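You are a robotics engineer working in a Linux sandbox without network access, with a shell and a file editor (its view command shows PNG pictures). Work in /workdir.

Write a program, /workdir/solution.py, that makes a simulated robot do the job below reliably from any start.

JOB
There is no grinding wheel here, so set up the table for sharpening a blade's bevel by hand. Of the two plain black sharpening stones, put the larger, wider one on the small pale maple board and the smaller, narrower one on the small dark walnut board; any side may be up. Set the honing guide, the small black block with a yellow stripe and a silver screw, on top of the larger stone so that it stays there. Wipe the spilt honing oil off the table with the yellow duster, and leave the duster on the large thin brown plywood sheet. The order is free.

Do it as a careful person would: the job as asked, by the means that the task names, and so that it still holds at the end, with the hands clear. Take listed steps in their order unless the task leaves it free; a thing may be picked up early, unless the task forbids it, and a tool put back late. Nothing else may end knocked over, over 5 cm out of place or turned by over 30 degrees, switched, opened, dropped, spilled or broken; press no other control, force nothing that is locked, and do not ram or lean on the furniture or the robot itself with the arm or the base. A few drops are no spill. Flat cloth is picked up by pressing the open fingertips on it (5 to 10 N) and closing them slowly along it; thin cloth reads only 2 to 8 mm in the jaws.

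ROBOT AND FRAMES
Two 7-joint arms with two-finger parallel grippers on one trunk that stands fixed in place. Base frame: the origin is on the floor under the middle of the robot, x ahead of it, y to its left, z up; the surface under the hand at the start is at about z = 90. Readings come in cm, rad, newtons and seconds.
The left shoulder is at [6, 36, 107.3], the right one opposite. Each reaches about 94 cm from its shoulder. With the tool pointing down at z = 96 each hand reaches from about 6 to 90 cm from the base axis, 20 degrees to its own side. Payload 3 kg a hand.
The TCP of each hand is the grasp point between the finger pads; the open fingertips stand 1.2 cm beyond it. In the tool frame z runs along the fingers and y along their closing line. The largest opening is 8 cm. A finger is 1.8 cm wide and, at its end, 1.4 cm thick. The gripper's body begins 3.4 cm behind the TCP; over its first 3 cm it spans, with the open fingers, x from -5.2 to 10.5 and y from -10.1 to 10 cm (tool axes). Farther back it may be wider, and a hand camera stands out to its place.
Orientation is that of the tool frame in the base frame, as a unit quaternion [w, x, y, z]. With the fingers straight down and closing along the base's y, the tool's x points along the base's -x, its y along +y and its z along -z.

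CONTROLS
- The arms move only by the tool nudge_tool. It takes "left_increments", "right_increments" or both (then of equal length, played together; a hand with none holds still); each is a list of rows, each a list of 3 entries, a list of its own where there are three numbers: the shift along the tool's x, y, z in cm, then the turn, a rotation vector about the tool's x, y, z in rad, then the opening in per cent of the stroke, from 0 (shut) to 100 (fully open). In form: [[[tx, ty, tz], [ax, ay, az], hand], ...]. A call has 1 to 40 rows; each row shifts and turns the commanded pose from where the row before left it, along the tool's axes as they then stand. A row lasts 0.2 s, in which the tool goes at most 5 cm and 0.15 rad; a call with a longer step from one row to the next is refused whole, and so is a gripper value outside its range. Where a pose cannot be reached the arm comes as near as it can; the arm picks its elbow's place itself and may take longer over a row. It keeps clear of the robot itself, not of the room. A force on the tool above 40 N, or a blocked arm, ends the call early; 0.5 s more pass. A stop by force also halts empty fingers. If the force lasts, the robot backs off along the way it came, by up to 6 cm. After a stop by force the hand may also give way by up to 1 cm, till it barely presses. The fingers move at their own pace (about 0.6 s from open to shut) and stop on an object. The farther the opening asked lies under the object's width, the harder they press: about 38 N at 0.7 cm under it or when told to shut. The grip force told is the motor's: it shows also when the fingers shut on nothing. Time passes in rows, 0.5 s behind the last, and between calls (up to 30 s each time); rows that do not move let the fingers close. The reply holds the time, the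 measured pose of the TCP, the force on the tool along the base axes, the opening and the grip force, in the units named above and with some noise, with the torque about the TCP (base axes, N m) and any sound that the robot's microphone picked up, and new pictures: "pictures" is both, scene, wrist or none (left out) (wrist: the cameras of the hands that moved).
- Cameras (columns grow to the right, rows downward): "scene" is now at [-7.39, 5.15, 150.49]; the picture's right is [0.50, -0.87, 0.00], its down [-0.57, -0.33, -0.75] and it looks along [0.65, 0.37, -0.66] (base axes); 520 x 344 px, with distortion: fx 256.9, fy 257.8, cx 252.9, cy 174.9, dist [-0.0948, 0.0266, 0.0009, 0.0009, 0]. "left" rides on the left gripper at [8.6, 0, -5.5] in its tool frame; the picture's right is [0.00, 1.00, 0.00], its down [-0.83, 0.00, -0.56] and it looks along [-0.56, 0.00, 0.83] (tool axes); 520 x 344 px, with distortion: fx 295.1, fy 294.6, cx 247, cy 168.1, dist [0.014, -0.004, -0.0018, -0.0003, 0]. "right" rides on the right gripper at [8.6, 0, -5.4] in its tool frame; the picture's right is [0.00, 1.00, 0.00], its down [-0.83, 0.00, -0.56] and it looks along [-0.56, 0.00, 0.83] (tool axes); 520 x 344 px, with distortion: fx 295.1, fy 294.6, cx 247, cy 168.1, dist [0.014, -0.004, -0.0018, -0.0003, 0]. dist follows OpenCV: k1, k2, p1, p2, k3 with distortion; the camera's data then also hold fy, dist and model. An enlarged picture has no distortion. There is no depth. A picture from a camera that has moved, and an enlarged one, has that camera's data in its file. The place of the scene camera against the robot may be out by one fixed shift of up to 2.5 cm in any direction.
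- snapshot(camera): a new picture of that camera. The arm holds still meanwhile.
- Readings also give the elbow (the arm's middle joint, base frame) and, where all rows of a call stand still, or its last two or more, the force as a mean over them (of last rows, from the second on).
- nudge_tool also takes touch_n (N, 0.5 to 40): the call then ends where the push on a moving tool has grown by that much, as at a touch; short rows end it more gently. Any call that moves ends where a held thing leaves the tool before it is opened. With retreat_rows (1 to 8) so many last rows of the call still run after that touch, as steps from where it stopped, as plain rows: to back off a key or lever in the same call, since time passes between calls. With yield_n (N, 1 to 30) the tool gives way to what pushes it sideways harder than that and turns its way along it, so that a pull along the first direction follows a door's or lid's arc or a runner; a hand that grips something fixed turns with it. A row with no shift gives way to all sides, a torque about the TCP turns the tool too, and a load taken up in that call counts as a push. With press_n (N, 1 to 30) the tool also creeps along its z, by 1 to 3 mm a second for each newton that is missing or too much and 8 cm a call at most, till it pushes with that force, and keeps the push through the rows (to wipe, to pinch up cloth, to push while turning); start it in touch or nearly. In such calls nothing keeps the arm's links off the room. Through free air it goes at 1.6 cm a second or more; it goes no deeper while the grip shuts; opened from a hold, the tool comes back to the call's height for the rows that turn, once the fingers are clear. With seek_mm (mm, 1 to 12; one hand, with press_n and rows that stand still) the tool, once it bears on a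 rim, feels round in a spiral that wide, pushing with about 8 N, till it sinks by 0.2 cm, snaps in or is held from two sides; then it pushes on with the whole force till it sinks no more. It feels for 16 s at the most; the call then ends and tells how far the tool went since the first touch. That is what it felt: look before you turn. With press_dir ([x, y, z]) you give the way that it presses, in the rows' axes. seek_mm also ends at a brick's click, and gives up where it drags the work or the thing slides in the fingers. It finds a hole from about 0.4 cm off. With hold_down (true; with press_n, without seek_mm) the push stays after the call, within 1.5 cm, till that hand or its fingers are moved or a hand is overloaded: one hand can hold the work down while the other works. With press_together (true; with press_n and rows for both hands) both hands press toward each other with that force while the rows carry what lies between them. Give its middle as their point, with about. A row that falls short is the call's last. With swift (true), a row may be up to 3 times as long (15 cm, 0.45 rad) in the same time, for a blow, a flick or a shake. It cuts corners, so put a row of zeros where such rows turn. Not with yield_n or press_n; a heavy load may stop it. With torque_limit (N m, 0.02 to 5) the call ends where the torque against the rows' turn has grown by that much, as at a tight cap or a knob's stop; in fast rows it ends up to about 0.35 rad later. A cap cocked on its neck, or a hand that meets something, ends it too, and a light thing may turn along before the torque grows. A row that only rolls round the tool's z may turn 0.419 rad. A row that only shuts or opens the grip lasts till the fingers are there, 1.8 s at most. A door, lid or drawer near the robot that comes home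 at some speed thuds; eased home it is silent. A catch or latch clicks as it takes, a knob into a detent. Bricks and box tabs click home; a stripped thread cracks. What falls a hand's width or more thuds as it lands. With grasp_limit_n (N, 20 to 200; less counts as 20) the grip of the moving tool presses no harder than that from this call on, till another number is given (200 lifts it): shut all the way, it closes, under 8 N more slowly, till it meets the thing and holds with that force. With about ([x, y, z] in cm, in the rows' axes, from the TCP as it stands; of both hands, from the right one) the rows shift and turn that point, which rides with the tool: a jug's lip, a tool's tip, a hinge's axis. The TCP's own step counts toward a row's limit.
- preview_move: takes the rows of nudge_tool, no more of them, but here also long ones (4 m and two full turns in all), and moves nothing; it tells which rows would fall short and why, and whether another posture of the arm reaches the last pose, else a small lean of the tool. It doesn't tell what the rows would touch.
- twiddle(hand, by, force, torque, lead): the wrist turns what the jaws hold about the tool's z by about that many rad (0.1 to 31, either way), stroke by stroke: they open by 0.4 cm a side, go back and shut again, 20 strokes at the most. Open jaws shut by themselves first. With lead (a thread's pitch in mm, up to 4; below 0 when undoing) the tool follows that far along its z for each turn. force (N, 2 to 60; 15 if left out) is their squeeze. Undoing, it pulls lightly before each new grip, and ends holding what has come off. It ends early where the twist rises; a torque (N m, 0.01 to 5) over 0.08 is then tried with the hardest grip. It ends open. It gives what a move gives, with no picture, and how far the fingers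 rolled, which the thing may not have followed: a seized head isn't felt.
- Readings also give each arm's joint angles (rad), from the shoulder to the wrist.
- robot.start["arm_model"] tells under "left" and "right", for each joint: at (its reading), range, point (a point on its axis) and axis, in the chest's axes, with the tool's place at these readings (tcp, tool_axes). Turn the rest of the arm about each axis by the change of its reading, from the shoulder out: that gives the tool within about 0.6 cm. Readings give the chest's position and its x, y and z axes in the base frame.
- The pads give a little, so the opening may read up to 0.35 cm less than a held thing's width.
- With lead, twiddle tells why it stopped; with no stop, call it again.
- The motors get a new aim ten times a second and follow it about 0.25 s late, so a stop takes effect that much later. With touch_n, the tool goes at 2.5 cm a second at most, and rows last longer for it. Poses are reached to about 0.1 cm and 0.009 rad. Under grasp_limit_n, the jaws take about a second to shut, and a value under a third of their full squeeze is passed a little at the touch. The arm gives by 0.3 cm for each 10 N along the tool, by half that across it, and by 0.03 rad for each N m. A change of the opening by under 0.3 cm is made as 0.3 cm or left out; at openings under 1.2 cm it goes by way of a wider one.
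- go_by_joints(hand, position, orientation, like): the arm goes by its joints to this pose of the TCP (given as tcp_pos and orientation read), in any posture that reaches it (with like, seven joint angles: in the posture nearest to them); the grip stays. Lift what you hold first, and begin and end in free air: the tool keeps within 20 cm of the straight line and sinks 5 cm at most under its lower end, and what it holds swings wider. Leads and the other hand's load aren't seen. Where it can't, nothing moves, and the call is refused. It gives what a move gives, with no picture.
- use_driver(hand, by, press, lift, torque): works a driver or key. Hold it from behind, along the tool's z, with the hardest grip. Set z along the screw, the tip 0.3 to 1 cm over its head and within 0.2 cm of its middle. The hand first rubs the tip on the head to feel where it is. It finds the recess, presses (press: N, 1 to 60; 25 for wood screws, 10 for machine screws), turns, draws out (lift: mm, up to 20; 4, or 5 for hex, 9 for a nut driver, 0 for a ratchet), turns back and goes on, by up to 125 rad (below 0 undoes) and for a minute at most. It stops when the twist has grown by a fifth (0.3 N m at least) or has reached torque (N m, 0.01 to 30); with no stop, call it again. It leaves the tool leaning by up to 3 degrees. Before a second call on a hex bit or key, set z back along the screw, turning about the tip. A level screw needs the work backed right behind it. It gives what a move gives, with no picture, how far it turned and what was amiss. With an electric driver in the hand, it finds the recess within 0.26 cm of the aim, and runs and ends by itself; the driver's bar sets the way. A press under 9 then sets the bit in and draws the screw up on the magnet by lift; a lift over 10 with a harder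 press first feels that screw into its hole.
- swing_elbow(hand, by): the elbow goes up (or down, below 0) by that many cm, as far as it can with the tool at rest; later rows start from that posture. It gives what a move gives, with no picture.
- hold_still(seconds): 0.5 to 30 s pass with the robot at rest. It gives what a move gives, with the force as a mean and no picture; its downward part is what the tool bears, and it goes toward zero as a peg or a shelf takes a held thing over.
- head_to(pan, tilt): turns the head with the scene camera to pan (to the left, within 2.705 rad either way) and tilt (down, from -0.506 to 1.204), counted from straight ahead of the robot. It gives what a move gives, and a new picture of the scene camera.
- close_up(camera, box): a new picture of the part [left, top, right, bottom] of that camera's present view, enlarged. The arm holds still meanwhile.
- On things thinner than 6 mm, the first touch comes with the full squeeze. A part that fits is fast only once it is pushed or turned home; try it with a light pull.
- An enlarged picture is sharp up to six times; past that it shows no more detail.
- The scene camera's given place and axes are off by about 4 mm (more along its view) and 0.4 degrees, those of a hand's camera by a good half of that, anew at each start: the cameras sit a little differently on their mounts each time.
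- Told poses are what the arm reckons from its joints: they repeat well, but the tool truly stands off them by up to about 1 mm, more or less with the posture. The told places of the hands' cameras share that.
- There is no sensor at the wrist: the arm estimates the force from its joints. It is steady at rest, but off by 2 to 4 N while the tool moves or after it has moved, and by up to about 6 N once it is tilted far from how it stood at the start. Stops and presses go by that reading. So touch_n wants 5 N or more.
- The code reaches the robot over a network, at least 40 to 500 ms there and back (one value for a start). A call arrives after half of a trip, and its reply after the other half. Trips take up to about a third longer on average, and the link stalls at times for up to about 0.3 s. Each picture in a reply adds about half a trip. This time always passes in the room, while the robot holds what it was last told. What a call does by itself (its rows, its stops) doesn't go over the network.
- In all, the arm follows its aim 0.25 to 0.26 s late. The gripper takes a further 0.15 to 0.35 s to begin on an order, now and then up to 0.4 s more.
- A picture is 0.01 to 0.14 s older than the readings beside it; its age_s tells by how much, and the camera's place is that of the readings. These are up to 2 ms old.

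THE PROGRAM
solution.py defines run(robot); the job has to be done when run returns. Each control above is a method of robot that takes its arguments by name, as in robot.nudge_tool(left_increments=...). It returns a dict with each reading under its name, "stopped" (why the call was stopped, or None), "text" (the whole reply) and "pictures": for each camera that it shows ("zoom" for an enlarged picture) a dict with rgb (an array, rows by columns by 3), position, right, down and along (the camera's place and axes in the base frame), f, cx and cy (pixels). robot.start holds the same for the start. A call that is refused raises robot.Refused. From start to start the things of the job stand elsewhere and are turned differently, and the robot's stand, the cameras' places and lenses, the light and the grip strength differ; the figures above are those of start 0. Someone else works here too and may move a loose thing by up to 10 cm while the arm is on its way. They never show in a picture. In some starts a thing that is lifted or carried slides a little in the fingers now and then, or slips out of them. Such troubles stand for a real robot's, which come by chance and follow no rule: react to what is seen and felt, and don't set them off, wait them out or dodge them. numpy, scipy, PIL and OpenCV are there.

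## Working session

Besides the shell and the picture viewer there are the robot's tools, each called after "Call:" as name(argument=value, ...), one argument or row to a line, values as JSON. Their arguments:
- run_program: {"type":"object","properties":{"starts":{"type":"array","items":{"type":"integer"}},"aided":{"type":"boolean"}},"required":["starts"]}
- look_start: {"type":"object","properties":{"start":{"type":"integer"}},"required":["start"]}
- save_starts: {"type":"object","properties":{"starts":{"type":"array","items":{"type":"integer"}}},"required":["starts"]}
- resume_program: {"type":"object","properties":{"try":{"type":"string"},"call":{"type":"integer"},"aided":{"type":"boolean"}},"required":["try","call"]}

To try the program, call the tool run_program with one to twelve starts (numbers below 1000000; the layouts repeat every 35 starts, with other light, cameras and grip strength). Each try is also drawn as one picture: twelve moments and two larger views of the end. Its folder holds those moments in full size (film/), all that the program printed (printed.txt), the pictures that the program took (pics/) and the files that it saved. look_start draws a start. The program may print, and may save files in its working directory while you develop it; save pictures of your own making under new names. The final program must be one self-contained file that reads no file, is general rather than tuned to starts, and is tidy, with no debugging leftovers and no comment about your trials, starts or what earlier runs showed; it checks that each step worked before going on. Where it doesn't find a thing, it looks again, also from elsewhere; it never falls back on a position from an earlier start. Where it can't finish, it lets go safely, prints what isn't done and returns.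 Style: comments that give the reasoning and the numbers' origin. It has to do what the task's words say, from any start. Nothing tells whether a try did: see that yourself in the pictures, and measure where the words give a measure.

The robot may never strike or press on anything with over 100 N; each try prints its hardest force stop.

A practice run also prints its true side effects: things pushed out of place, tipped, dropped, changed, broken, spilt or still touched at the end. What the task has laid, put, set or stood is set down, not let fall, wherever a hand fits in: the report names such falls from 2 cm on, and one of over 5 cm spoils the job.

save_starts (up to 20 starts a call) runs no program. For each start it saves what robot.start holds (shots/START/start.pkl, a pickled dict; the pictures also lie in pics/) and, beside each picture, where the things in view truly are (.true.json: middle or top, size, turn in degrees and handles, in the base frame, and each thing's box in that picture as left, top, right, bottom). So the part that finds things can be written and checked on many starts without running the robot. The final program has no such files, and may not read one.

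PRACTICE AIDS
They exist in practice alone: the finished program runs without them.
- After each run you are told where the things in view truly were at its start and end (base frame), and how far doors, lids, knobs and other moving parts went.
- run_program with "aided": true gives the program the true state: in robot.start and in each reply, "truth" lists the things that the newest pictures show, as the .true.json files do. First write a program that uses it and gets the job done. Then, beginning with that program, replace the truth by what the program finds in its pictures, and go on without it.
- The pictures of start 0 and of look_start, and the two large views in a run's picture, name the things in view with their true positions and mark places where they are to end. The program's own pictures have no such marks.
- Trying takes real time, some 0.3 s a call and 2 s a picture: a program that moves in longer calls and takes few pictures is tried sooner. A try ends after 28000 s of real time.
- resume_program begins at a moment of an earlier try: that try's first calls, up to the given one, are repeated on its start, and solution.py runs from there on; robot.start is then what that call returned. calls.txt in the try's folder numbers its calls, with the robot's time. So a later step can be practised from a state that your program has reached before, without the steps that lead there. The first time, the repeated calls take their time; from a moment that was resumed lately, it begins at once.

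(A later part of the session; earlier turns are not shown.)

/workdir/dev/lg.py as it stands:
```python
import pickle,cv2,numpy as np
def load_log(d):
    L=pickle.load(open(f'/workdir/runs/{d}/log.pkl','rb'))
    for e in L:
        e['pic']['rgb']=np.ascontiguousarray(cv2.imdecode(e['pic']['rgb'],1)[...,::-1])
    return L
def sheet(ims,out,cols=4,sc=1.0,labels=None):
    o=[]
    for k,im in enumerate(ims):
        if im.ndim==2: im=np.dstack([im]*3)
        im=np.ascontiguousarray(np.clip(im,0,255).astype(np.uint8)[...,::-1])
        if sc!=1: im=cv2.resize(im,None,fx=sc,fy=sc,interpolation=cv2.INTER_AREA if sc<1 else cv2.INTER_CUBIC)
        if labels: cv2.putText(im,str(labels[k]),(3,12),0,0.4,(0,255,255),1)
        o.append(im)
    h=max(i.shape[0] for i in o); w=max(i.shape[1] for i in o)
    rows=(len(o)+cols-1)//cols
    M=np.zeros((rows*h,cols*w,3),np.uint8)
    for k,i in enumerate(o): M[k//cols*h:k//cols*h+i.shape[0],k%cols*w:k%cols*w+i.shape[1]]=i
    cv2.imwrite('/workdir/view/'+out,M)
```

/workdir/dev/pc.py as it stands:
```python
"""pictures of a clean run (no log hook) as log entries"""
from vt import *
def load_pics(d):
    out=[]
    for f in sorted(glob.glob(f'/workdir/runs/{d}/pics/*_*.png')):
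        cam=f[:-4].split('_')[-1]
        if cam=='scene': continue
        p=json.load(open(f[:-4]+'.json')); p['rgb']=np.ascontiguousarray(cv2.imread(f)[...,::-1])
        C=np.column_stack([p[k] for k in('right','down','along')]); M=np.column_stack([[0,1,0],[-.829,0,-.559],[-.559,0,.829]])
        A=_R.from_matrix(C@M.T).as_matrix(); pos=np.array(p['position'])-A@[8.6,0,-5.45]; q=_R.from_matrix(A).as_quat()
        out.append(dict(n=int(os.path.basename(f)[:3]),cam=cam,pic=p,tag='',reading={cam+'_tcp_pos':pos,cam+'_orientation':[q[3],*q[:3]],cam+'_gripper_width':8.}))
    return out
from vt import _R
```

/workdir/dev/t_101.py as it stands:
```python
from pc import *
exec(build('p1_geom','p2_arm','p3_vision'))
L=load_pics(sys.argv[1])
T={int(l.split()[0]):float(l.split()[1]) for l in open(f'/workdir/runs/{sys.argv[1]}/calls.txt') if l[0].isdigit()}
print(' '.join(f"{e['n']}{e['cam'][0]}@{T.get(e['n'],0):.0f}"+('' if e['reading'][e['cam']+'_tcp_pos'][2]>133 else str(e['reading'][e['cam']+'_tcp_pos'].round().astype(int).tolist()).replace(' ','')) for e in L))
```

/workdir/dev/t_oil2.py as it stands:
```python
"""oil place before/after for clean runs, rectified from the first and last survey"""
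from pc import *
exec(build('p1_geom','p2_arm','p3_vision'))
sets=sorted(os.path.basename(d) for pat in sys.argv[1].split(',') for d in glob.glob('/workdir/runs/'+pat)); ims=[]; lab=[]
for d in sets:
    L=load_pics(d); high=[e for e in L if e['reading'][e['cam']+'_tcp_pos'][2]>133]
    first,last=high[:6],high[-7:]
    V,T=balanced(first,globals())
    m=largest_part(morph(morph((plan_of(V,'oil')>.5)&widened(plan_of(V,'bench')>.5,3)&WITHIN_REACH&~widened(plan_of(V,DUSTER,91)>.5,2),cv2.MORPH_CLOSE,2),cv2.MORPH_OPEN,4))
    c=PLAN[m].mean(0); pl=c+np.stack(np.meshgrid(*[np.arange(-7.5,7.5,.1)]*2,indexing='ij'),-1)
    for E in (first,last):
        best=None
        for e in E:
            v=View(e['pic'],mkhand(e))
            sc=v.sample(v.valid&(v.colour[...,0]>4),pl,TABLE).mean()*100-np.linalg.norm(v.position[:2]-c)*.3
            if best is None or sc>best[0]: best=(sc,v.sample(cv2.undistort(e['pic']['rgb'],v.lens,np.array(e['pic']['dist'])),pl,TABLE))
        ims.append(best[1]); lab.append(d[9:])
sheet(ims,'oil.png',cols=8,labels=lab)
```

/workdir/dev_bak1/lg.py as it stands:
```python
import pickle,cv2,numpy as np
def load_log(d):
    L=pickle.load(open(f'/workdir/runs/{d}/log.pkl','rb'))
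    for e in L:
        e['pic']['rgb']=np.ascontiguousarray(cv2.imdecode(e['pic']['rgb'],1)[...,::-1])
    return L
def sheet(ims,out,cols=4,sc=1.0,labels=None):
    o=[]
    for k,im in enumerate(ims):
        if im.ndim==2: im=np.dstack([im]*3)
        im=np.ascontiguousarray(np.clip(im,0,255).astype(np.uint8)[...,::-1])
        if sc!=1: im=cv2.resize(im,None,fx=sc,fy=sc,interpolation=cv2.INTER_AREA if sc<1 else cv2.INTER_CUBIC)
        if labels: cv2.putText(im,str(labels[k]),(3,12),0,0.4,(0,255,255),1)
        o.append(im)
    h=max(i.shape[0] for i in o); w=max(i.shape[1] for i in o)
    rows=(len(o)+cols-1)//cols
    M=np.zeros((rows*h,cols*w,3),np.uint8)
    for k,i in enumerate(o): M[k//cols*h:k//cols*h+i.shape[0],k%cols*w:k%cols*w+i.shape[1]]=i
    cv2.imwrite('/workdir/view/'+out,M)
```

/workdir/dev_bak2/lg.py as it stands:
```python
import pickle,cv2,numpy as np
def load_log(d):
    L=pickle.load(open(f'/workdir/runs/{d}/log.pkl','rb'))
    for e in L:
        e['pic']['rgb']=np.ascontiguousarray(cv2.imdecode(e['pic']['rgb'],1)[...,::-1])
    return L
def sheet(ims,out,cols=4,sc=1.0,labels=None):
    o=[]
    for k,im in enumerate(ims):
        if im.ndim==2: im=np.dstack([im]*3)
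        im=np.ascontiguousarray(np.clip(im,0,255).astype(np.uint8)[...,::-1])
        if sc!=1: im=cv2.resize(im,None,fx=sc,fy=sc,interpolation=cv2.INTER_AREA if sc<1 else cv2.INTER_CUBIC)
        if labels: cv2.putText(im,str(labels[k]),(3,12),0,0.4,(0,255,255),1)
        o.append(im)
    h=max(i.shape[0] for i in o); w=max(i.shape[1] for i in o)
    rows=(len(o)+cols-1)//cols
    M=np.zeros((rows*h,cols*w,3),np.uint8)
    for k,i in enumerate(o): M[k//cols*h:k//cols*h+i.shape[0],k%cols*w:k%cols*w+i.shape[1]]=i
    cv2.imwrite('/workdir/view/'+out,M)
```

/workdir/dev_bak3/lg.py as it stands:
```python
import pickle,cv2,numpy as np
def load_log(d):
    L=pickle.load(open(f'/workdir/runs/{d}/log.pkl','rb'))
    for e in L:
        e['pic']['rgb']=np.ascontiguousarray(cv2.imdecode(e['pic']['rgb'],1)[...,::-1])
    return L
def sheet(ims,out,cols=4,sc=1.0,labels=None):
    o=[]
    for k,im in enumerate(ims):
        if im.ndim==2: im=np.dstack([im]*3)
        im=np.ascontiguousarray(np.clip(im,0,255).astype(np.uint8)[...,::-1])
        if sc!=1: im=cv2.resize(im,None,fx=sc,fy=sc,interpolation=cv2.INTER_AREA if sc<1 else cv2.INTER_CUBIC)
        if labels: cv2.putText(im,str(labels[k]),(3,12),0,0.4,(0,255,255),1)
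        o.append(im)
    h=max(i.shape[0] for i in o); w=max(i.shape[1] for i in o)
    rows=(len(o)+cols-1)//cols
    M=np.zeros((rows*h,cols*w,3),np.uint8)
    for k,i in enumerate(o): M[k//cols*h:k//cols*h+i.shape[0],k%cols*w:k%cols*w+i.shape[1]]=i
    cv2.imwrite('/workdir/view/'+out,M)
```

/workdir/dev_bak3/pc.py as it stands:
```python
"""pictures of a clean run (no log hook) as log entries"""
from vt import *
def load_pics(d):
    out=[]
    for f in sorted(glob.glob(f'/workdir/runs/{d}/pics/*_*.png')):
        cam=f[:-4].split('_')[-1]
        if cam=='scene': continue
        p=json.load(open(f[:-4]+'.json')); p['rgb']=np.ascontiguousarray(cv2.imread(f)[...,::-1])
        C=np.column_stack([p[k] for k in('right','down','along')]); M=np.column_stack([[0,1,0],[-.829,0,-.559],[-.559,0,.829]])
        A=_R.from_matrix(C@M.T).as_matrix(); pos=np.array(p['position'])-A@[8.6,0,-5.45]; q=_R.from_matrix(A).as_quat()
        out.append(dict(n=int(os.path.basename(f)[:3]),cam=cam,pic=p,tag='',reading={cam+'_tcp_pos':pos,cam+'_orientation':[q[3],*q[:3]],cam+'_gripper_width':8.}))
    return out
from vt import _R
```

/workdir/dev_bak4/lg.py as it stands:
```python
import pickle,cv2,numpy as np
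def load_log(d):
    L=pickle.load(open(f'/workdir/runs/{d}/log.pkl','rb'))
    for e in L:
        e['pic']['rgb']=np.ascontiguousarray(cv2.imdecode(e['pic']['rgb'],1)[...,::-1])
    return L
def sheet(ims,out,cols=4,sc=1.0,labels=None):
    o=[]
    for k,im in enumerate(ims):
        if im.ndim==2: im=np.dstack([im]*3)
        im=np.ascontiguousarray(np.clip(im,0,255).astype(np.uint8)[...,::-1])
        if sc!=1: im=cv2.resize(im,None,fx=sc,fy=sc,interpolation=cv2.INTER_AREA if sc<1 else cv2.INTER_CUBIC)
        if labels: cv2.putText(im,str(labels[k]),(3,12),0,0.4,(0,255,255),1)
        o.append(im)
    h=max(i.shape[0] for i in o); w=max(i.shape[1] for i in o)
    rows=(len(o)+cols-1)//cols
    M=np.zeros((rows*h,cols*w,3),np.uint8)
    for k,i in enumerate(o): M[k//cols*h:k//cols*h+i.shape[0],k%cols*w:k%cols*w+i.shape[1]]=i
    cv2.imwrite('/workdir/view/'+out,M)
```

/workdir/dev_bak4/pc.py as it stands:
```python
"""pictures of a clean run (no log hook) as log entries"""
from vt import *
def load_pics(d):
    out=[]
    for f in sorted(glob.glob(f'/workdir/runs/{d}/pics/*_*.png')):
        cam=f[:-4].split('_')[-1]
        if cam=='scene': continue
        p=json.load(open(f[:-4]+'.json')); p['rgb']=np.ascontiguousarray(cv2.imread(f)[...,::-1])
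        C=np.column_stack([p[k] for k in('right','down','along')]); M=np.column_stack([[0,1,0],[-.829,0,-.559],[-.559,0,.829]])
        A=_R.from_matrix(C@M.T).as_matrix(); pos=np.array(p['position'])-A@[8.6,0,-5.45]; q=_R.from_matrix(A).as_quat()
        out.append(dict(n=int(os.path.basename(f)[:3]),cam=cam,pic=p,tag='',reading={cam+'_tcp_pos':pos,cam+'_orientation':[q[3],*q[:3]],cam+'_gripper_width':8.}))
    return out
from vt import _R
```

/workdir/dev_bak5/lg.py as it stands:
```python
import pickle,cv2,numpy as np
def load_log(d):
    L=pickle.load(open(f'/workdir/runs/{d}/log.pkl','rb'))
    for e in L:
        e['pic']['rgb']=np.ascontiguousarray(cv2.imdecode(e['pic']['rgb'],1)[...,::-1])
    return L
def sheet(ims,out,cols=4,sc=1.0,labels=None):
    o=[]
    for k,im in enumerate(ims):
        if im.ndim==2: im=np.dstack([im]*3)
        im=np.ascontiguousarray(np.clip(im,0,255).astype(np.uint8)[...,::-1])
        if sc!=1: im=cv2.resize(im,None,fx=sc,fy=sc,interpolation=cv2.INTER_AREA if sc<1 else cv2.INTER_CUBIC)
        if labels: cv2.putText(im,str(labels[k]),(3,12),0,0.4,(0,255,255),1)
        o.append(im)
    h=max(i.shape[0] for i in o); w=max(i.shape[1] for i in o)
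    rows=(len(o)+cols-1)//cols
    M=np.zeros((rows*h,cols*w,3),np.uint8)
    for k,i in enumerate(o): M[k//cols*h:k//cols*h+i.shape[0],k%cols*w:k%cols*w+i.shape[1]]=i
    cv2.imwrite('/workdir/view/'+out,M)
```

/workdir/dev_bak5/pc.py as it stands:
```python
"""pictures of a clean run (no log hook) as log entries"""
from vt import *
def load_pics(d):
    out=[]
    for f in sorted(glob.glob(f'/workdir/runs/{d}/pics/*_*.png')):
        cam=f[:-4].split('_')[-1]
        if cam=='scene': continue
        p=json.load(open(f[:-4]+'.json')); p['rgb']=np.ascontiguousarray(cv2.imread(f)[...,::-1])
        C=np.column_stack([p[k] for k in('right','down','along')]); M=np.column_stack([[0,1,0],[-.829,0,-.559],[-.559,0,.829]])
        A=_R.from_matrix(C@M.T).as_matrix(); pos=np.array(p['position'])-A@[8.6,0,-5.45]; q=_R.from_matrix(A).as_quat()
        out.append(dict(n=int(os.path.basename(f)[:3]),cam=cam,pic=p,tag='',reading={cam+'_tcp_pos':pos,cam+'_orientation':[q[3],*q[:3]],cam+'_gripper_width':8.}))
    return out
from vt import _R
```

Call:
run_program(
  starts=[117,124,125,126,127,128,129,130,131,132,133,134],
)

```text
start 117: the program ran to its end; ended at 278 s after 134 calls; force stops 0; side effects: none; picture: runs/021_start117/film.png
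truly, at the start (base frame, cm): sharpening stone middle [46.4, 38.1, 95.4], turned -31.0 degrees; figured maple sample middle [36.5, 45.3, 90.9], turned 178.0 degrees; sharpening stone middle [36.9, 61.7, 95.2], turned 82.0 degrees; walnut cover plate middle [53.3, 53.1, 90.6], turned -7.0 degrees; honing guide middle [29.9, 14.9, 92.2], turned 35.0 degrees; yellow duster middle [42.2, 80.0, 90.4], its own corners [[29.1, 89.3, 90.6], [32.6, 68.0, 90.5], [54.7, 71.3, 90.5], [52.0, 92.0, 90.6]], 96% lying open; thin plywood offcut middle [47.0, 18.0, 90.3], turned 0.0 degrees
truly, at the end (base frame, cm): sharpening stone middle [36.6, 45.2, 97.2], turned 13.0 degrees; figured maple sample middle [36.5, 45.3, 90.9], turned 178.0 degrees; sharpening stone middle [53.2, 53.1, 96.4], turned 82.0 degrees; walnut cover plate middle [53.3, 53.1, 90.6], turned -7.0 degrees; honing guide middle [36.6, 45.0, 104.8], turned 13.0 degrees; yellow duster middle [48.1, 17.9, 92.4], its own corners [[42.0, 10.8, 90.9], [50.0, 17.3, 91.1], [55.7, 20.9, 91.1], [44.2, 22.8, 91.1]], 36% lying open; thin plywood offcut middle [47.0, 18.0, 90.3], turned 0.0 degrees
truly, parts that move: bevel locking knob turns from 0 (shut) to 120 (open) degrees: 0 at the start, 0 to 0 on the way, 0 at the end; bevel tongue turns from 0 (shut) to 175 (open) degrees: 9 at the start, 9 to 9 on the way, 9 at the end

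start 124: the program ran to its end; ended at 354 s after 161 calls; force stops 0; side effects: none; picture: runs/021_start124/film.png
truly, at the start (base frame, cm): sharpening stone middle [35.2, -24.5, 95.4], turned -98.0 degrees; figured maple sample middle [72.1, -25.4, 90.9], turned -135.0 degrees; sharpening stone middle [48.9, -12.6, 95.2], turned 122.0 degrees; walnut cover plate middle [83.8, -5.6, 90.6], turned 36.0 degrees; honing guide middle [58.5, -15.3, 92.2], turned -75.0 degrees; yellow duster middle [93.7, 5.7, 90.5], its own corners [[90.8, 21.4, 90.6], [78.5, 3.5, 90.4], [95.8, -9.2, 90.5], [109.1, 7.1, 90.6]], 95% lying open; thin plywood offcut middle [49.3, -44.0, 90.3], turned 132.0 degrees
truly, at the end (base frame, cm): sharpening stone middle [72.2, -25.1, 97.2], turned -180.0 degrees; figured maple sample middle [72.1, -25.4, 90.9], turned -135.0 degrees; sharpening stone middle [85.5, -5.9, 96.4], turned -163.0 degrees; walnut cover plate middle [85.0, -6.2, 90.6], turned 33.0 degrees; honing guide middle [72.3, -25.0, 104.8], turned 2.0 degrees; yellow duster middle [49.2, -43.5, 92.9], its own corners [[44.2, -42.3, 93.9], [42.2, -44.6, 90.9], [46.4, -41.2, 92.5], [50.1, -45.6, 90.8]], 23% lying open; thin plywood offcut middle [49.3, -44.0, 90.3], turned 132.0 degrees
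truly, parts that move: bevel tongue turns from 0 (shut) to 175 (open) degrees: 9 at the start, 9 to 9 on the way, 9 at the end

start 125: the program ran to its end; ended at 281 s after 130 calls; force stops 0; side effects: none; picture: runs/021_start125/film.png
truly, at the start (base frame, cm): sharpening stone middle [45.4, 31.8, 95.4], turned 10.0 degrees; figured maple sample middle [64.0, 33.0, 90.9], turned -90.0 degrees; sharpening stone middle [51.1, 35.3, 95.2], turned -93.0 degrees; walnut cover plate middle [57.6, 48.4, 90.6], turned 28.0 degrees; honing guide middle [43.9, 11.8, 92.2], turned 95.0 degrees; yellow duster middle [57.2, 70.0, 90.4], its own corners [[44.1, 79.3, 90.6], [47.6, 58.0, 90.5], [69.7, 61.3, 90.5], [67.0, 82.0, 90.6]], 96% lying open; thin plywood offcut middle [62.0, 8.0, 90.3], turned 0.0 degrees
truly, at the end (base frame, cm): sharpening stone middle [63.9, 32.7, 97.2], turned -2.0 degrees; figured maple sample middle [64.0, 32.9, 90.9], turned -90.0 degrees; sharpening stone middle [58.7, 46.0, 96.4], turned -92.0 degrees; walnut cover plate middle [59.1, 46.1, 90.6], turned 43.0 degrees; honing guide middle [63.7, 32.5, 104.8], turned 178.0 degrees; yellow duster middle [61.7, 8.6, 92.7], its own corners [[60.3, 6.8, 90.9], [62.6, 13.4, 91.3], [66.6, 9.1, 90.9], [54.7, 1.7, 91.2]], 28% lying open; thin plywood offcut middle [62.0, 8.0, 90.3], turned 0.0 degrees
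truly, parts that move: stapler box front latch turns from 0 (shut) to 80 (open) degrees: 0 at the start, 0 to 0 on the way, 0 at the end; fret box front latch turns from 0 (shut) to 80 (open) degrees: 0 at the start, 0 to 0 on the way, 0 at the end; disc box front latch turns from 0 (shut) to 80 (open) degrees: 0 at the start, 0 to 0 on the way, 0 at the end; stapler arm turns from 0 (shut) to 9 (open) degrees: -0 at the start, -0 to -0 on the way, -0 at the end; bevel tongue turns from 0 (shut) to 175 (open) degrees: 9 at the start, 9 to 9 on the way, 9 at the end; bevel locking knob turns from 0 (shut) to 120 (open) degrees: 0 at the start, 0 to 0 on the way, 0 at the end

start 126: the program ran to its end; ended at 373 s after 152 calls; force stops 0; side effects: none; picture: runs/021_start126/film.png
truly, at the start (base frame, cm): sharpening stone middle [44.5, -21.2, 95.4], turned 110.0 degrees; figured maple sample middle [65.0, -12.7, 90.9], turned -44.0 degrees; sharpening stone middle [79.3, -3.1, 95.2], turned -157.0 degrees; walnut cover plate middle [84.4, -14.5, 90.6], turned -52.0 degrees; honing guide middle [53.5, -6.9, 92.2], turned -126.0 degrees; yellow duster middle [93.5, 5.5, 90.4], its own corners [[90.8, 21.4, 90.6], [78.2, 3.8, 90.5], [96.1, -9.5, 90.5], [108.9, 7.1, 90.6]], 96% lying open; thin plywood offcut middle [53.0, -41.7, 90.3], turned -45.0 degrees
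truly, at the end (base frame, cm): sharpening stone middle [65.2, -12.6, 97.2], turned 76.0 degrees; figured maple sample middle [65.0, -12.7, 90.9], turned -44.0 degrees; sharpening stone middle [84.5, -14.1, 96.4], turned -172.0 degrees; walnut cover plate middle [84.4, -14.5, 90.6], turned -52.0 degrees; honing guide middle [65.4, -12.7, 104.8], turned -105.0 degrees; yellow duster middle [53.9, -40.1, 92.2], its own corners [[49.7, -42.3, 90.9], [42.9, -37.9, 90.9], [53.5, -40.5, 91.4], [59.1, -42.0, 90.9]], 35% lying open; thin plywood offcut middle [53.0, -41.7, 90.3], turned -45.0 degrees
truly, parts that move: bevel tongue turns from 0 (shut) to 175 (open) degrees: 9 at the start, 9 to 9 on the way, 9 at the end

start 127: the program ran to its end; ended at 297 s after 136 calls; force stops 0; side effects: none; picture: runs/021_start127/film.png
truly, at the start (base frame, cm): sharpening stone middle [39.5, -10.2, 95.4], turned -140.0 degrees; figured maple sample middle [71.7, -5.8, 90.9], turned -137.0 degrees; sharpening stone middle [59.0, 8.4, 95.2], turned -111.0 degrees; walnut cover plate middle [82.3, 10.8, 90.6], turned -178.0 degrees; honing guide middle [46.9, 7.6, 92.2], turned -29.0 degrees; yellow duster middle [93.5, 26.8, 90.4], its own corners [[90.8, 42.6, 90.6], [78.2, 25.1, 90.5], [96.1, 11.7, 90.5], [108.9, 28.3, 90.6]], 96% lying open; thin plywood offcut middle [53.0, -20.5, 90.3], turned -45.0 degrees
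truly, at the end (base frame, cm): sharpening stone middle [71.7, -5.7, 97.2], turned -137.0 degrees; figured maple sample middle [71.7, -5.8, 90.9], turned -137.0 degrees; sharpening stone middle [82.8, 10.9, 96.4], turned -104.0 degrees; walnut cover plate middle [82.3, 10.8, 90.6], turned -178.0 degrees; honing guide middle [71.8, -5.4, 104.8], turned 42.0 degrees; yellow duster middle [53.3, -20.3, 92.7], its own corners [[48.9, -20.3, 90.9], [48.7, -16.2, 90.8], [52.2, -17.2, 90.9], [57.6, -19.7, 90.9]], 28% lying open; thin plywood offcut middle [53.0, -20.5, 90.3], turned -45.0 degrees
truly, parts that move: bevel tongue turns from 0 (shut) to 175 (open) degrees: 9 at the start, 9 to 9 on the way, 9 at the end; bevel locking knob turns from 0 (shut) to 120 (open) degrees: 0 at the start, 0 to 0 on the way, 0 at the end

start 128: the program ran to its end; ended at 316 s after 129 calls; force stops 0; side effects: none; picture: runs/021_start128/film.png
truly, at the start (base frame, cm): sharpening stone middle [53.7, -14.1, 95.4], turned -135.0 degrees; figured maple sample middle [72.1, -25.5, 90.9], turned -135.0 degrees; sharpening stone middle [60.1, -7.8, 95.2], turned -135.0 degrees; walnut cover plate middle [81.3, -17.7, 90.6], turned -135.0 degrees; honing guide middle [43.8, -19.8, 92.2], turned -135.0 degrees; yellow duster middle [93.5, 5.5, 90.4], its own corners [[90.8, 21.4, 90.6], [78.2, 3.8, 90.5], [96.1, -9.5, 90.5], [108.9, 7.1, 90.6]], 96% lying open; thin plywood offcut middle [53.0, -41.7, 90.3], turned -45.0 degrees
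truly, at the end (base frame, cm): sharpening stone middle [72.0, -25.5, 97.2], turned -135.0 degrees; figured maple sample middle [72.1, -25.5, 90.9], turned -135.0 degrees; sharpening stone middle [81.3, -17.8, 96.4], turned -45.0 degrees; walnut cover plate middle [81.3, -17.7, 90.6], turned -135.0 degrees; honing guide middle [72.0, -25.2, 104.8], turned -135.0 degrees; yellow duster middle [52.0, -38.9, 92.5], its own corners [[50.4, -38.5, 90.9], [43.3, -35.4, 90.9], [47.9, -45.1, 91.0], [54.0, -31.2, 90.9]], 30% lying open; thin plywood offcut middle [53.0, -41.7, 90.3], turned -45.0 degrees
truly, parts that move: bevel tongue turns from 0 (shut) to 175 (open) degrees: 9 at the start, 9 to 9 on the way, 9 at the end

start 129: the program ran to its end; ended at 337 s after 152 calls; force stops 0; side effects: none; picture: runs/021_start129/film.png
truly, at the start (base frame, cm): sharpening stone middle [33.8, 8.8, 95.4], turned 101.0 degrees; figured maple sample middle [48.5, 37.4, 90.9], turned 57.0 degrees; sharpening stone middle [26.5, 51.0, 95.2], turned 20.0 degrees; walnut cover plate middle [47.4, 57.7, 90.6], turned -14.0 degrees; honing guide middle [27.5, 10.0, 92.2], turned -79.0 degrees; yellow duster middle [47.2, 75.2, 90.5], its own corners [[34.0, 84.3, 90.6], [38.3, 63.2, 90.4], [59.4, 66.2, 90.5], [57.1, 87.1, 90.6]], 94% lying open; thin plywood offcut middle [49.4, 10.7, 90.3], turned 0.0 degrees
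truly, at the end (base frame, cm): sharpening stone middle [48.4, 37.4, 97.2], turned 101.0 degrees; figured maple sample middle [48.5, 37.4, 90.9], turned 57.0 degrees; sharpening stone middle [46.8, 58.0, 96.4], turned 34.0 degrees; walnut cover plate middle [47.4, 57.7, 90.6], turned -14.0 degrees; honing guide middle [48.2, 37.4, 104.8], turned -79.0 degrees; yellow duster middle [48.1, 11.6, 92.6], its own corners [[51.6, 18.9, 90.9], [43.1, 10.6, 90.9], [46.0, 1.9, 91.1], [51.0, 11.6, 90.9]], 34% lying open; thin plywood offcut middle [49.4, 10.7, 90.3], turned 0.0 degrees
truly, parts that move: bevel tongue turns from 0 (shut) to 175 (open) degrees: 9 at the start, 9 to 9 on the way, 9 at the end

start 130: the program ran to its end; ended at 407 s after 181 calls; force stops 0; side effects: none; picture: runs/021_start130/film.png
truly, at the start (base frame, cm): sharpening stone middle [31.3, 20.3, 95.4], turned 3.0 degrees; figured maple sample middle [48.3, 40.7, 90.9], turned 77.0 degrees; sharpening stone middle [33.5, 49.4, 95.2], turned -104.0 degrees; walnut cover plate middle [50.7, 60.8, 90.6], turned -18.0 degrees; honing guide middle [22.1, 11.6, 92.2], turned 65.0 degrees; yellow duster middle [42.2, 80.0, 90.4], its own corners [[29.1, 89.3, 90.6], [32.6, 68.0, 90.5], [54.7, 71.3, 90.5], [52.0, 92.0, 90.6]], 96% lying open; thin plywood offcut middle [47.0, 18.0, 90.3], turned 0.0 degrees; steel rule middle [72.0, 63.2, 90.1], turned -76.0 degrees
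truly, at the end (base frame, cm): sharpening stone middle [48.0, 40.3, 97.2], turned 2.0 degrees; figured maple sample middle [48.3, 40.7, 90.9], turned 77.0 degrees; sharpening stone middle [50.4, 60.6, 96.4], turned -95.0 degrees; walnut cover plate middle [50.7, 60.8, 90.6], turned -18.0 degrees; honing guide middle [47.8, 40.1, 104.8], turned 3.0 degrees; yellow duster middle [45.6, 20.3, 92.5], its own corners [[38.2, 14.7, 90.9], [45.4, 17.4, 91.2], [50.8, 23.8, 90.9], [47.4, 21.0, 90.8]], 29% lying open; thin plywood offcut middle [47.0, 18.0, 90.3], turned 0.0 degrees
truly, parts that move: bevel tongue turns from 0 (shut) to 175 (open) degrees: 9 at the start, 9 to 9 on the way, 9 at the end; bevel locking knob turns from 0 (shut) to 120 (open) degrees: 0 at the start, 0 to 0 on the way, 0 at the end
Trouble: the place for the honing guide is out of reach now.

start 131: the program ran to its end; ended at 445 s after 179 calls; force stops 0; side effects: none; picture: runs/021_start131/film.png
truly, at the start (base frame, cm): sharpening stone middle [40.1, -29.6, 95.4], turned -59.0 degrees; figured maple sample middle [69.3, -21.5, 90.9], turned -63.0 degrees; sharpening stone middle [62.9, 0.2, 95.2], turned 109.0 degrees; walnut cover plate middle [81.7, -8.1, 90.6], turned -96.0 degrees; honing guide middle [47.0, -18.0, 92.2], turned 138.0 degrees; yellow duster middle [93.5, 5.6, 90.4], its own corners [[90.8, 21.4, 90.6], [78.5, 3.6, 90.5], [96.0, -9.4, 90.5], [108.9, 7.1, 90.6]], 95% lying open; thin plywood offcut middle [53.0, -41.7, 90.3], turned -45.0 degrees
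truly, at the end (base frame, cm): sharpening stone middle [69.1, -21.4, 97.2], turned -64.0 degrees; figured maple sample middle [69.3, -21.5, 90.9], turned -63.0 degrees; sharpening stone middle [81.8, -9.0, 96.5], turned 106.0 degrees; walnut cover plate middle [81.6, -8.9, 90.6], turned -89.0 degrees; honing guide middle [69.2, -21.2, 104.8], turned 121.0 degrees; yellow duster middle [53.0, -42.3, 92.8], its own corners [[49.3, -36.0, 90.9], [43.9, -38.6, 90.9], [49.8, -41.3, 92.1], [56.3, -41.4, 90.9]], 25% lying open; thin plywood offcut middle [53.0, -41.7, 90.3], turned -45.0 degrees
truly, parts that move: bevel tongue turns from 0 (shut) to 175 (open) degrees: 9 at the start, 9 to 9 on the way, 9 at the end

start 132: the program ran to its end; ended at 373 s after 152 calls; force stops 0; side effects: none; picture: runs/021_start132/film.png
truly, at the start (base frame, cm): sharpening stone middle [54.5, -12.6, 95.4], turned 14.0 degrees; figured maple sample middle [64.8, -27.5, 90.9], turned -154.0 degrees; sharpening stone middle [69.0, -16.0, 95.2], turned -151.0 degrees; walnut cover plate middle [83.4, -22.5, 90.6], turned 143.0 degrees; honing guide middle [41.7, -29.0, 92.2], turned 39.0 degrees; yellow duster middle [93.5, -1.5, 90.4], its own corners [[90.8, 14.3, 90.6], [78.2, -3.2, 90.5], [96.1, -16.5, 90.5], [108.9, 0.0, 90.6]], 96% lying open; thin plywood offcut middle [49.9, -47.6, 90.3], turned 46.0 degrees
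truly, at the end (base frame, cm): sharpening stone middle [64.9, -27.3, 97.2], turned 11.0 degrees; figured maple sample middle [64.8, -27.5, 90.9], turned -154.0 degrees; sharpening stone middle [83.6, -22.5, 96.4], turned -113.0 degrees; walnut cover plate middle [83.4, -22.5, 90.6], turned 143.0 degrees; honing guide middle [65.0, -27.7, 104.8], turned 10.0 degrees; yellow duster middle [52.2, -47.6, 91.9], its own corners [[47.2, -39.4, 90.9], [45.3, -41.6, 90.9], [44.7, -45.0, 91.0], [54.9, -50.1, 90.9]], 40% lying open; thin plywood offcut middle [49.9, -47.6, 90.3], turned 46.0 degrees
truly, parts that move: bevel tongue turns from 0 (shut) to 175 (open) degrees: 9 at the start, 9 to 9 on the way, 9 at the end

start 133: the program ran to its end; ended at 304 s after 135 calls; force stops 0; side effects: none; picture: runs/021_start133/film.png
truly, at the start (base frame, cm): sharpening stone middle [47.1, 36.6, 95.4], turned -13.0 degrees; figured maple sample middle [63.2, 32.8, 90.9], turned 129.0 degrees; sharpening stone middle [39.1, 17.1, 95.2], turned 9.0 degrees; walnut cover plate middle [59.4, 49.2, 90.6], turned 85.0 degrees; honing guide middle [45.2, 19.0, 92.2], turned -113.0 degrees; yellow duster middle [57.2, 70.0, 90.4], its own corners [[44.1, 79.3, 90.6], [47.6, 58.0, 90.5], [69.7, 61.3, 90.5], [67.0, 82.0, 90.6]], 96% lying open; thin plywood offcut middle [62.0, 8.0, 90.3], turned 0.0 degrees
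truly, at the end (base frame, cm): sharpening stone middle [63.3, 32.7, 97.2], turned -20.0 degrees; figured maple sample middle [63.2, 32.8, 90.9], turned 129.0 degrees; sharpening stone middle [58.9, 49.1, 96.4], turned 11.0 degrees; walnut cover plate middle [59.4, 49.2, 90.6], turned 85.0 degrees; honing guide middle [63.1, 32.7, 104.8], turned -20.0 degrees; yellow duster middle [62.4, 7.1, 92.6], its own corners [[67.0, 6.6, 90.9], [56.7, 7.2, 90.9], [56.8, 1.4, 91.0], [66.8, 10.1, 90.8]], 29% lying open; thin plywood offcut middle [62.0, 8.0, 90.3], turned 0.0 degrees; steel rule middle [87.0, 53.2, 90.1], turned -76.0 degrees
truly, parts that move: bevel tongue turns from 0 (shut) to 175 (open) degrees: 9 at the start, 9 to 9 on the way, 9 at the end

start 134: the program ran to its end; ended at 338 s after 146 calls; force stops 0; side effects: none; picture: runs/021_start134/film.png
truly, at the start (base frame, cm): sharpening stone middle [45.9, -34.7, 95.4], turned -112.0 degrees; figured maple sample middle [69.9, -24.5, 90.9], turned -99.0 degrees; sharpening stone middle [81.0, -8.2, 95.2], turned 175.0 degrees; walnut cover plate middle [89.6, -17.6, 90.6], turned -30.0 degrees; honing guide middle [63.9, -6.0, 92.2], turned 99.0 degrees; yellow duster middle [97.0, 2.0, 90.4], its own corners [[94.3, 17.8, 90.6], [81.8, 0.3, 90.5], [99.7, -13.0, 90.5], [112.4, 3.5, 90.6]], 96% lying open; thin plywood offcut middle [56.6, -45.3, 90.3], turned -45.0 degrees
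truly, at the end (base frame, cm): sharpening stone middle [70.1, -24.3, 97.2], turned -113.0 degrees; figured maple sample middle [69.9, -24.5, 90.9], turned -99.0 degrees; sharpening stone middle [89.5, -17.8, 96.4], turned 178.0 degrees; walnut cover plate middle [89.6, -17.6, 90.6], turned -30.0 degrees; honing guide middle [69.9, -24.5, 104.8], turned 67.0 degrees; yellow duster middle [57.5, -44.0, 92.3], its own corners [[50.1, -44.1, 90.9], [50.1, -45.6, 91.7], [50.0, -47.8, 91.0], [61.0, -44.2, 90.9]], 31% lying open; thin plywood offcut middle [56.6, -45.3, 90.3], turned -45.0 degrees
truly, parts that move: bevel tongue turns from 0 (shut) to 175 (open) degrees: 9 at the start, 9 to 9 on the way, 9 at the end
```

```bash
cd /workdir; cd dev; python3 t_oil2.py '021_*'; python3 t_101.py 021_start130; python3 - <<'E'
import cv2,glob,numpy as np
fs=sorted(glob.glob('/workdir/runs/021_start125/film/*')); print([f.split('/')[-1] for f in fs])
E
```

```text
0l@0[46,51,119] 0r@0[48,9,124] 6l@9 8l@12 11l@15 13l@18 14r@18 17r@36 19r@38 23l@47[38,48,119] 27l@56[38,48,105] 29l@57[34,49,98] 35l@72[51,60,102] 43l@88[55,60,106] 49l@112[42,79,119] 53l@127[42,79,105] 84l@197 87l@205 89l@206 91l@213 92r@215 95r@220 97r@226 101l@233[36,20,119] 104l@241[36,20,106] 107l@251[32,20,99] 111l@263[49,41,103] 118l@280[53,41,107] 123r@286[24,16,119] 126r@291[25,16,99] 129r@293[23,13,93] 134r@314[50,36,108] 147r@346 149r@349 151r@356 152l@356 154l@361 156l@366 158l@371 161r@380[28,20,119] 164r@385[28,20,100] 166r@388[28,20,92] 176r@401[25,12,100] 181l@407[29,8,119] 184l@0[28,8,100] 187l@0[26,11,93] 191l@0[48,35,108] 198l@0[53,40,112] 204l@0 206l@0 208l@0 210l@0 211r@0 214r@0 216r@0
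['00_0s.png', '01_18s.png', '02_40s.png', '03_76s.png', '04_101s.png', '05_115s.png', '06_136s.png', '07_158s.png', '08_190s.png', '09_224s.png', '10_252s.png', '11_281s.png']
```

View /workdir/view/oil.png

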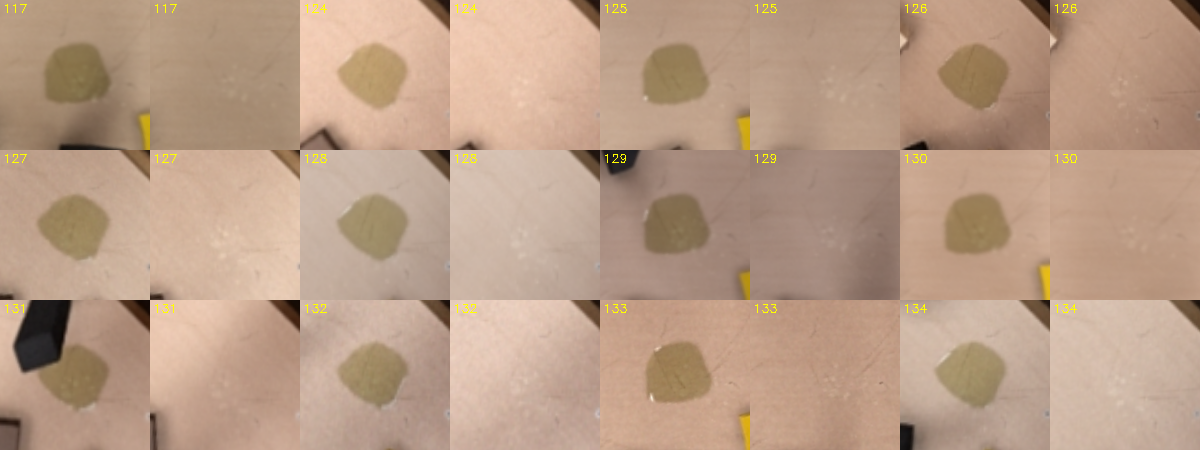

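View /workdir/runs/021_start125/film.png

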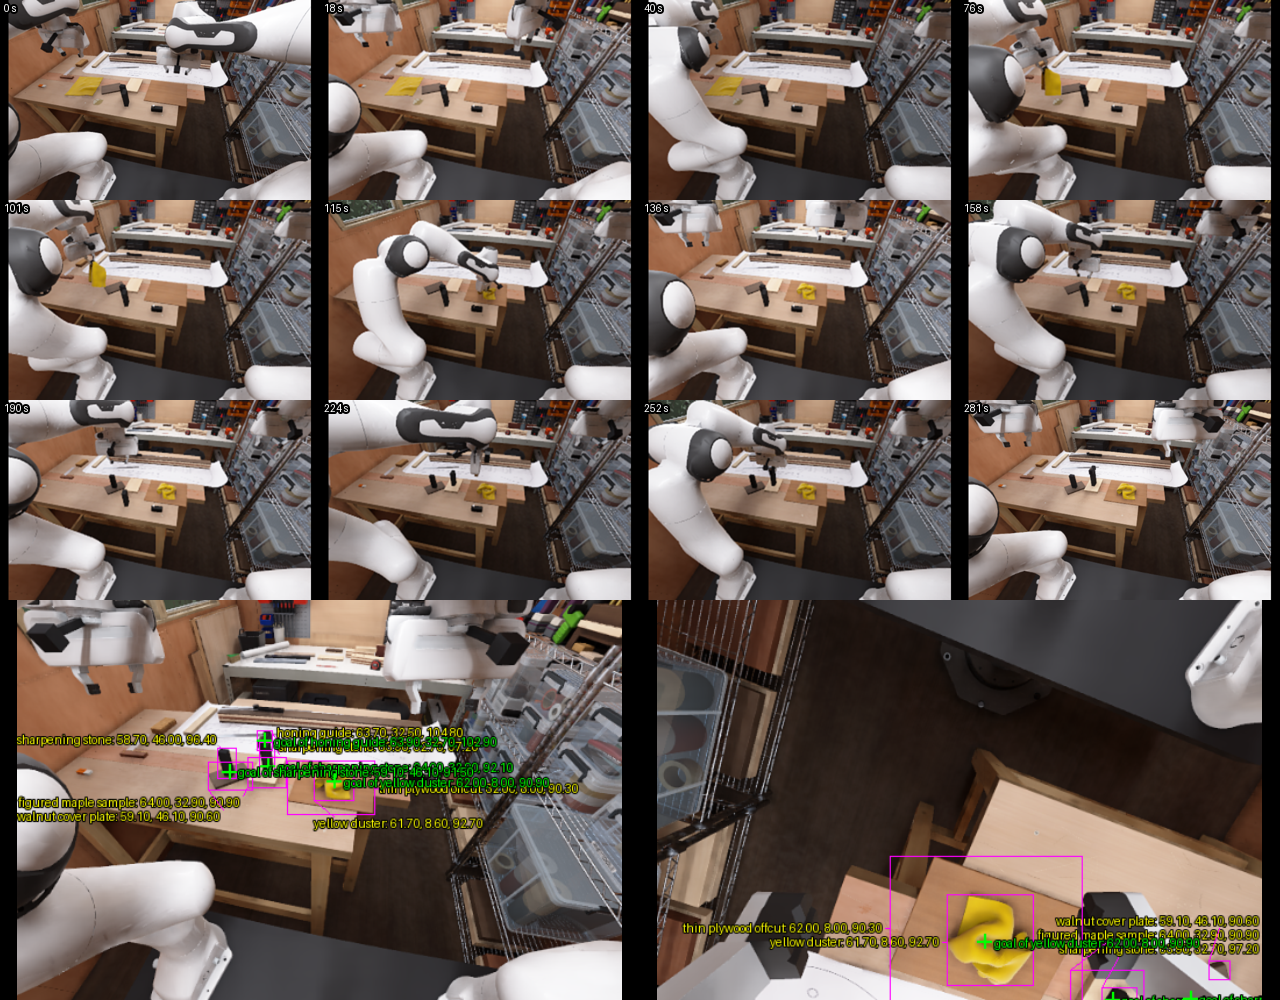

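```bash
cd /workdir; cd dev; python3 - <<'E'
import cv2,glob,numpy as np
from lg import sheet
fs=sorted(glob.glob('/workdir/runs/021_start125/film/*')); ims=[]
for i in(1,3,4,6):
    im=cv2.imread(fs[i])[...,::-1]; h,w=im.shape[:2]; c=im[int(.33*h):int(.6*h),int(.2*w):int(.5*w)]; ims.append(cv2.resize(c,(300,180),interpolation=cv2.INTER_CUBIC))
sheet(ims,'w125.png',cols=4,labels=[fs[i].split('/')[-1] for i in(1,3,4,6)])
E
```

```text
(no output)
```

View /workdir/view/w125.png

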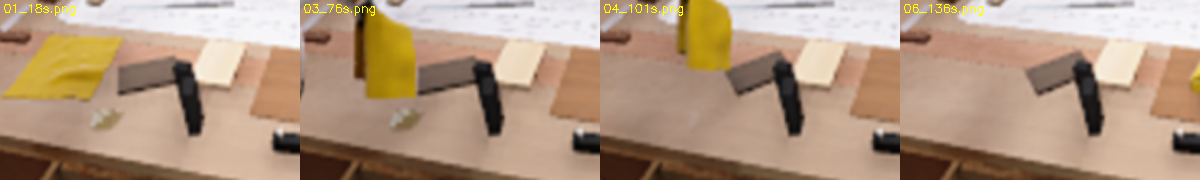

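```bash
cd /workdir; cmp solution.py dev/solution_v5.py && echo same
```

```text
same
```

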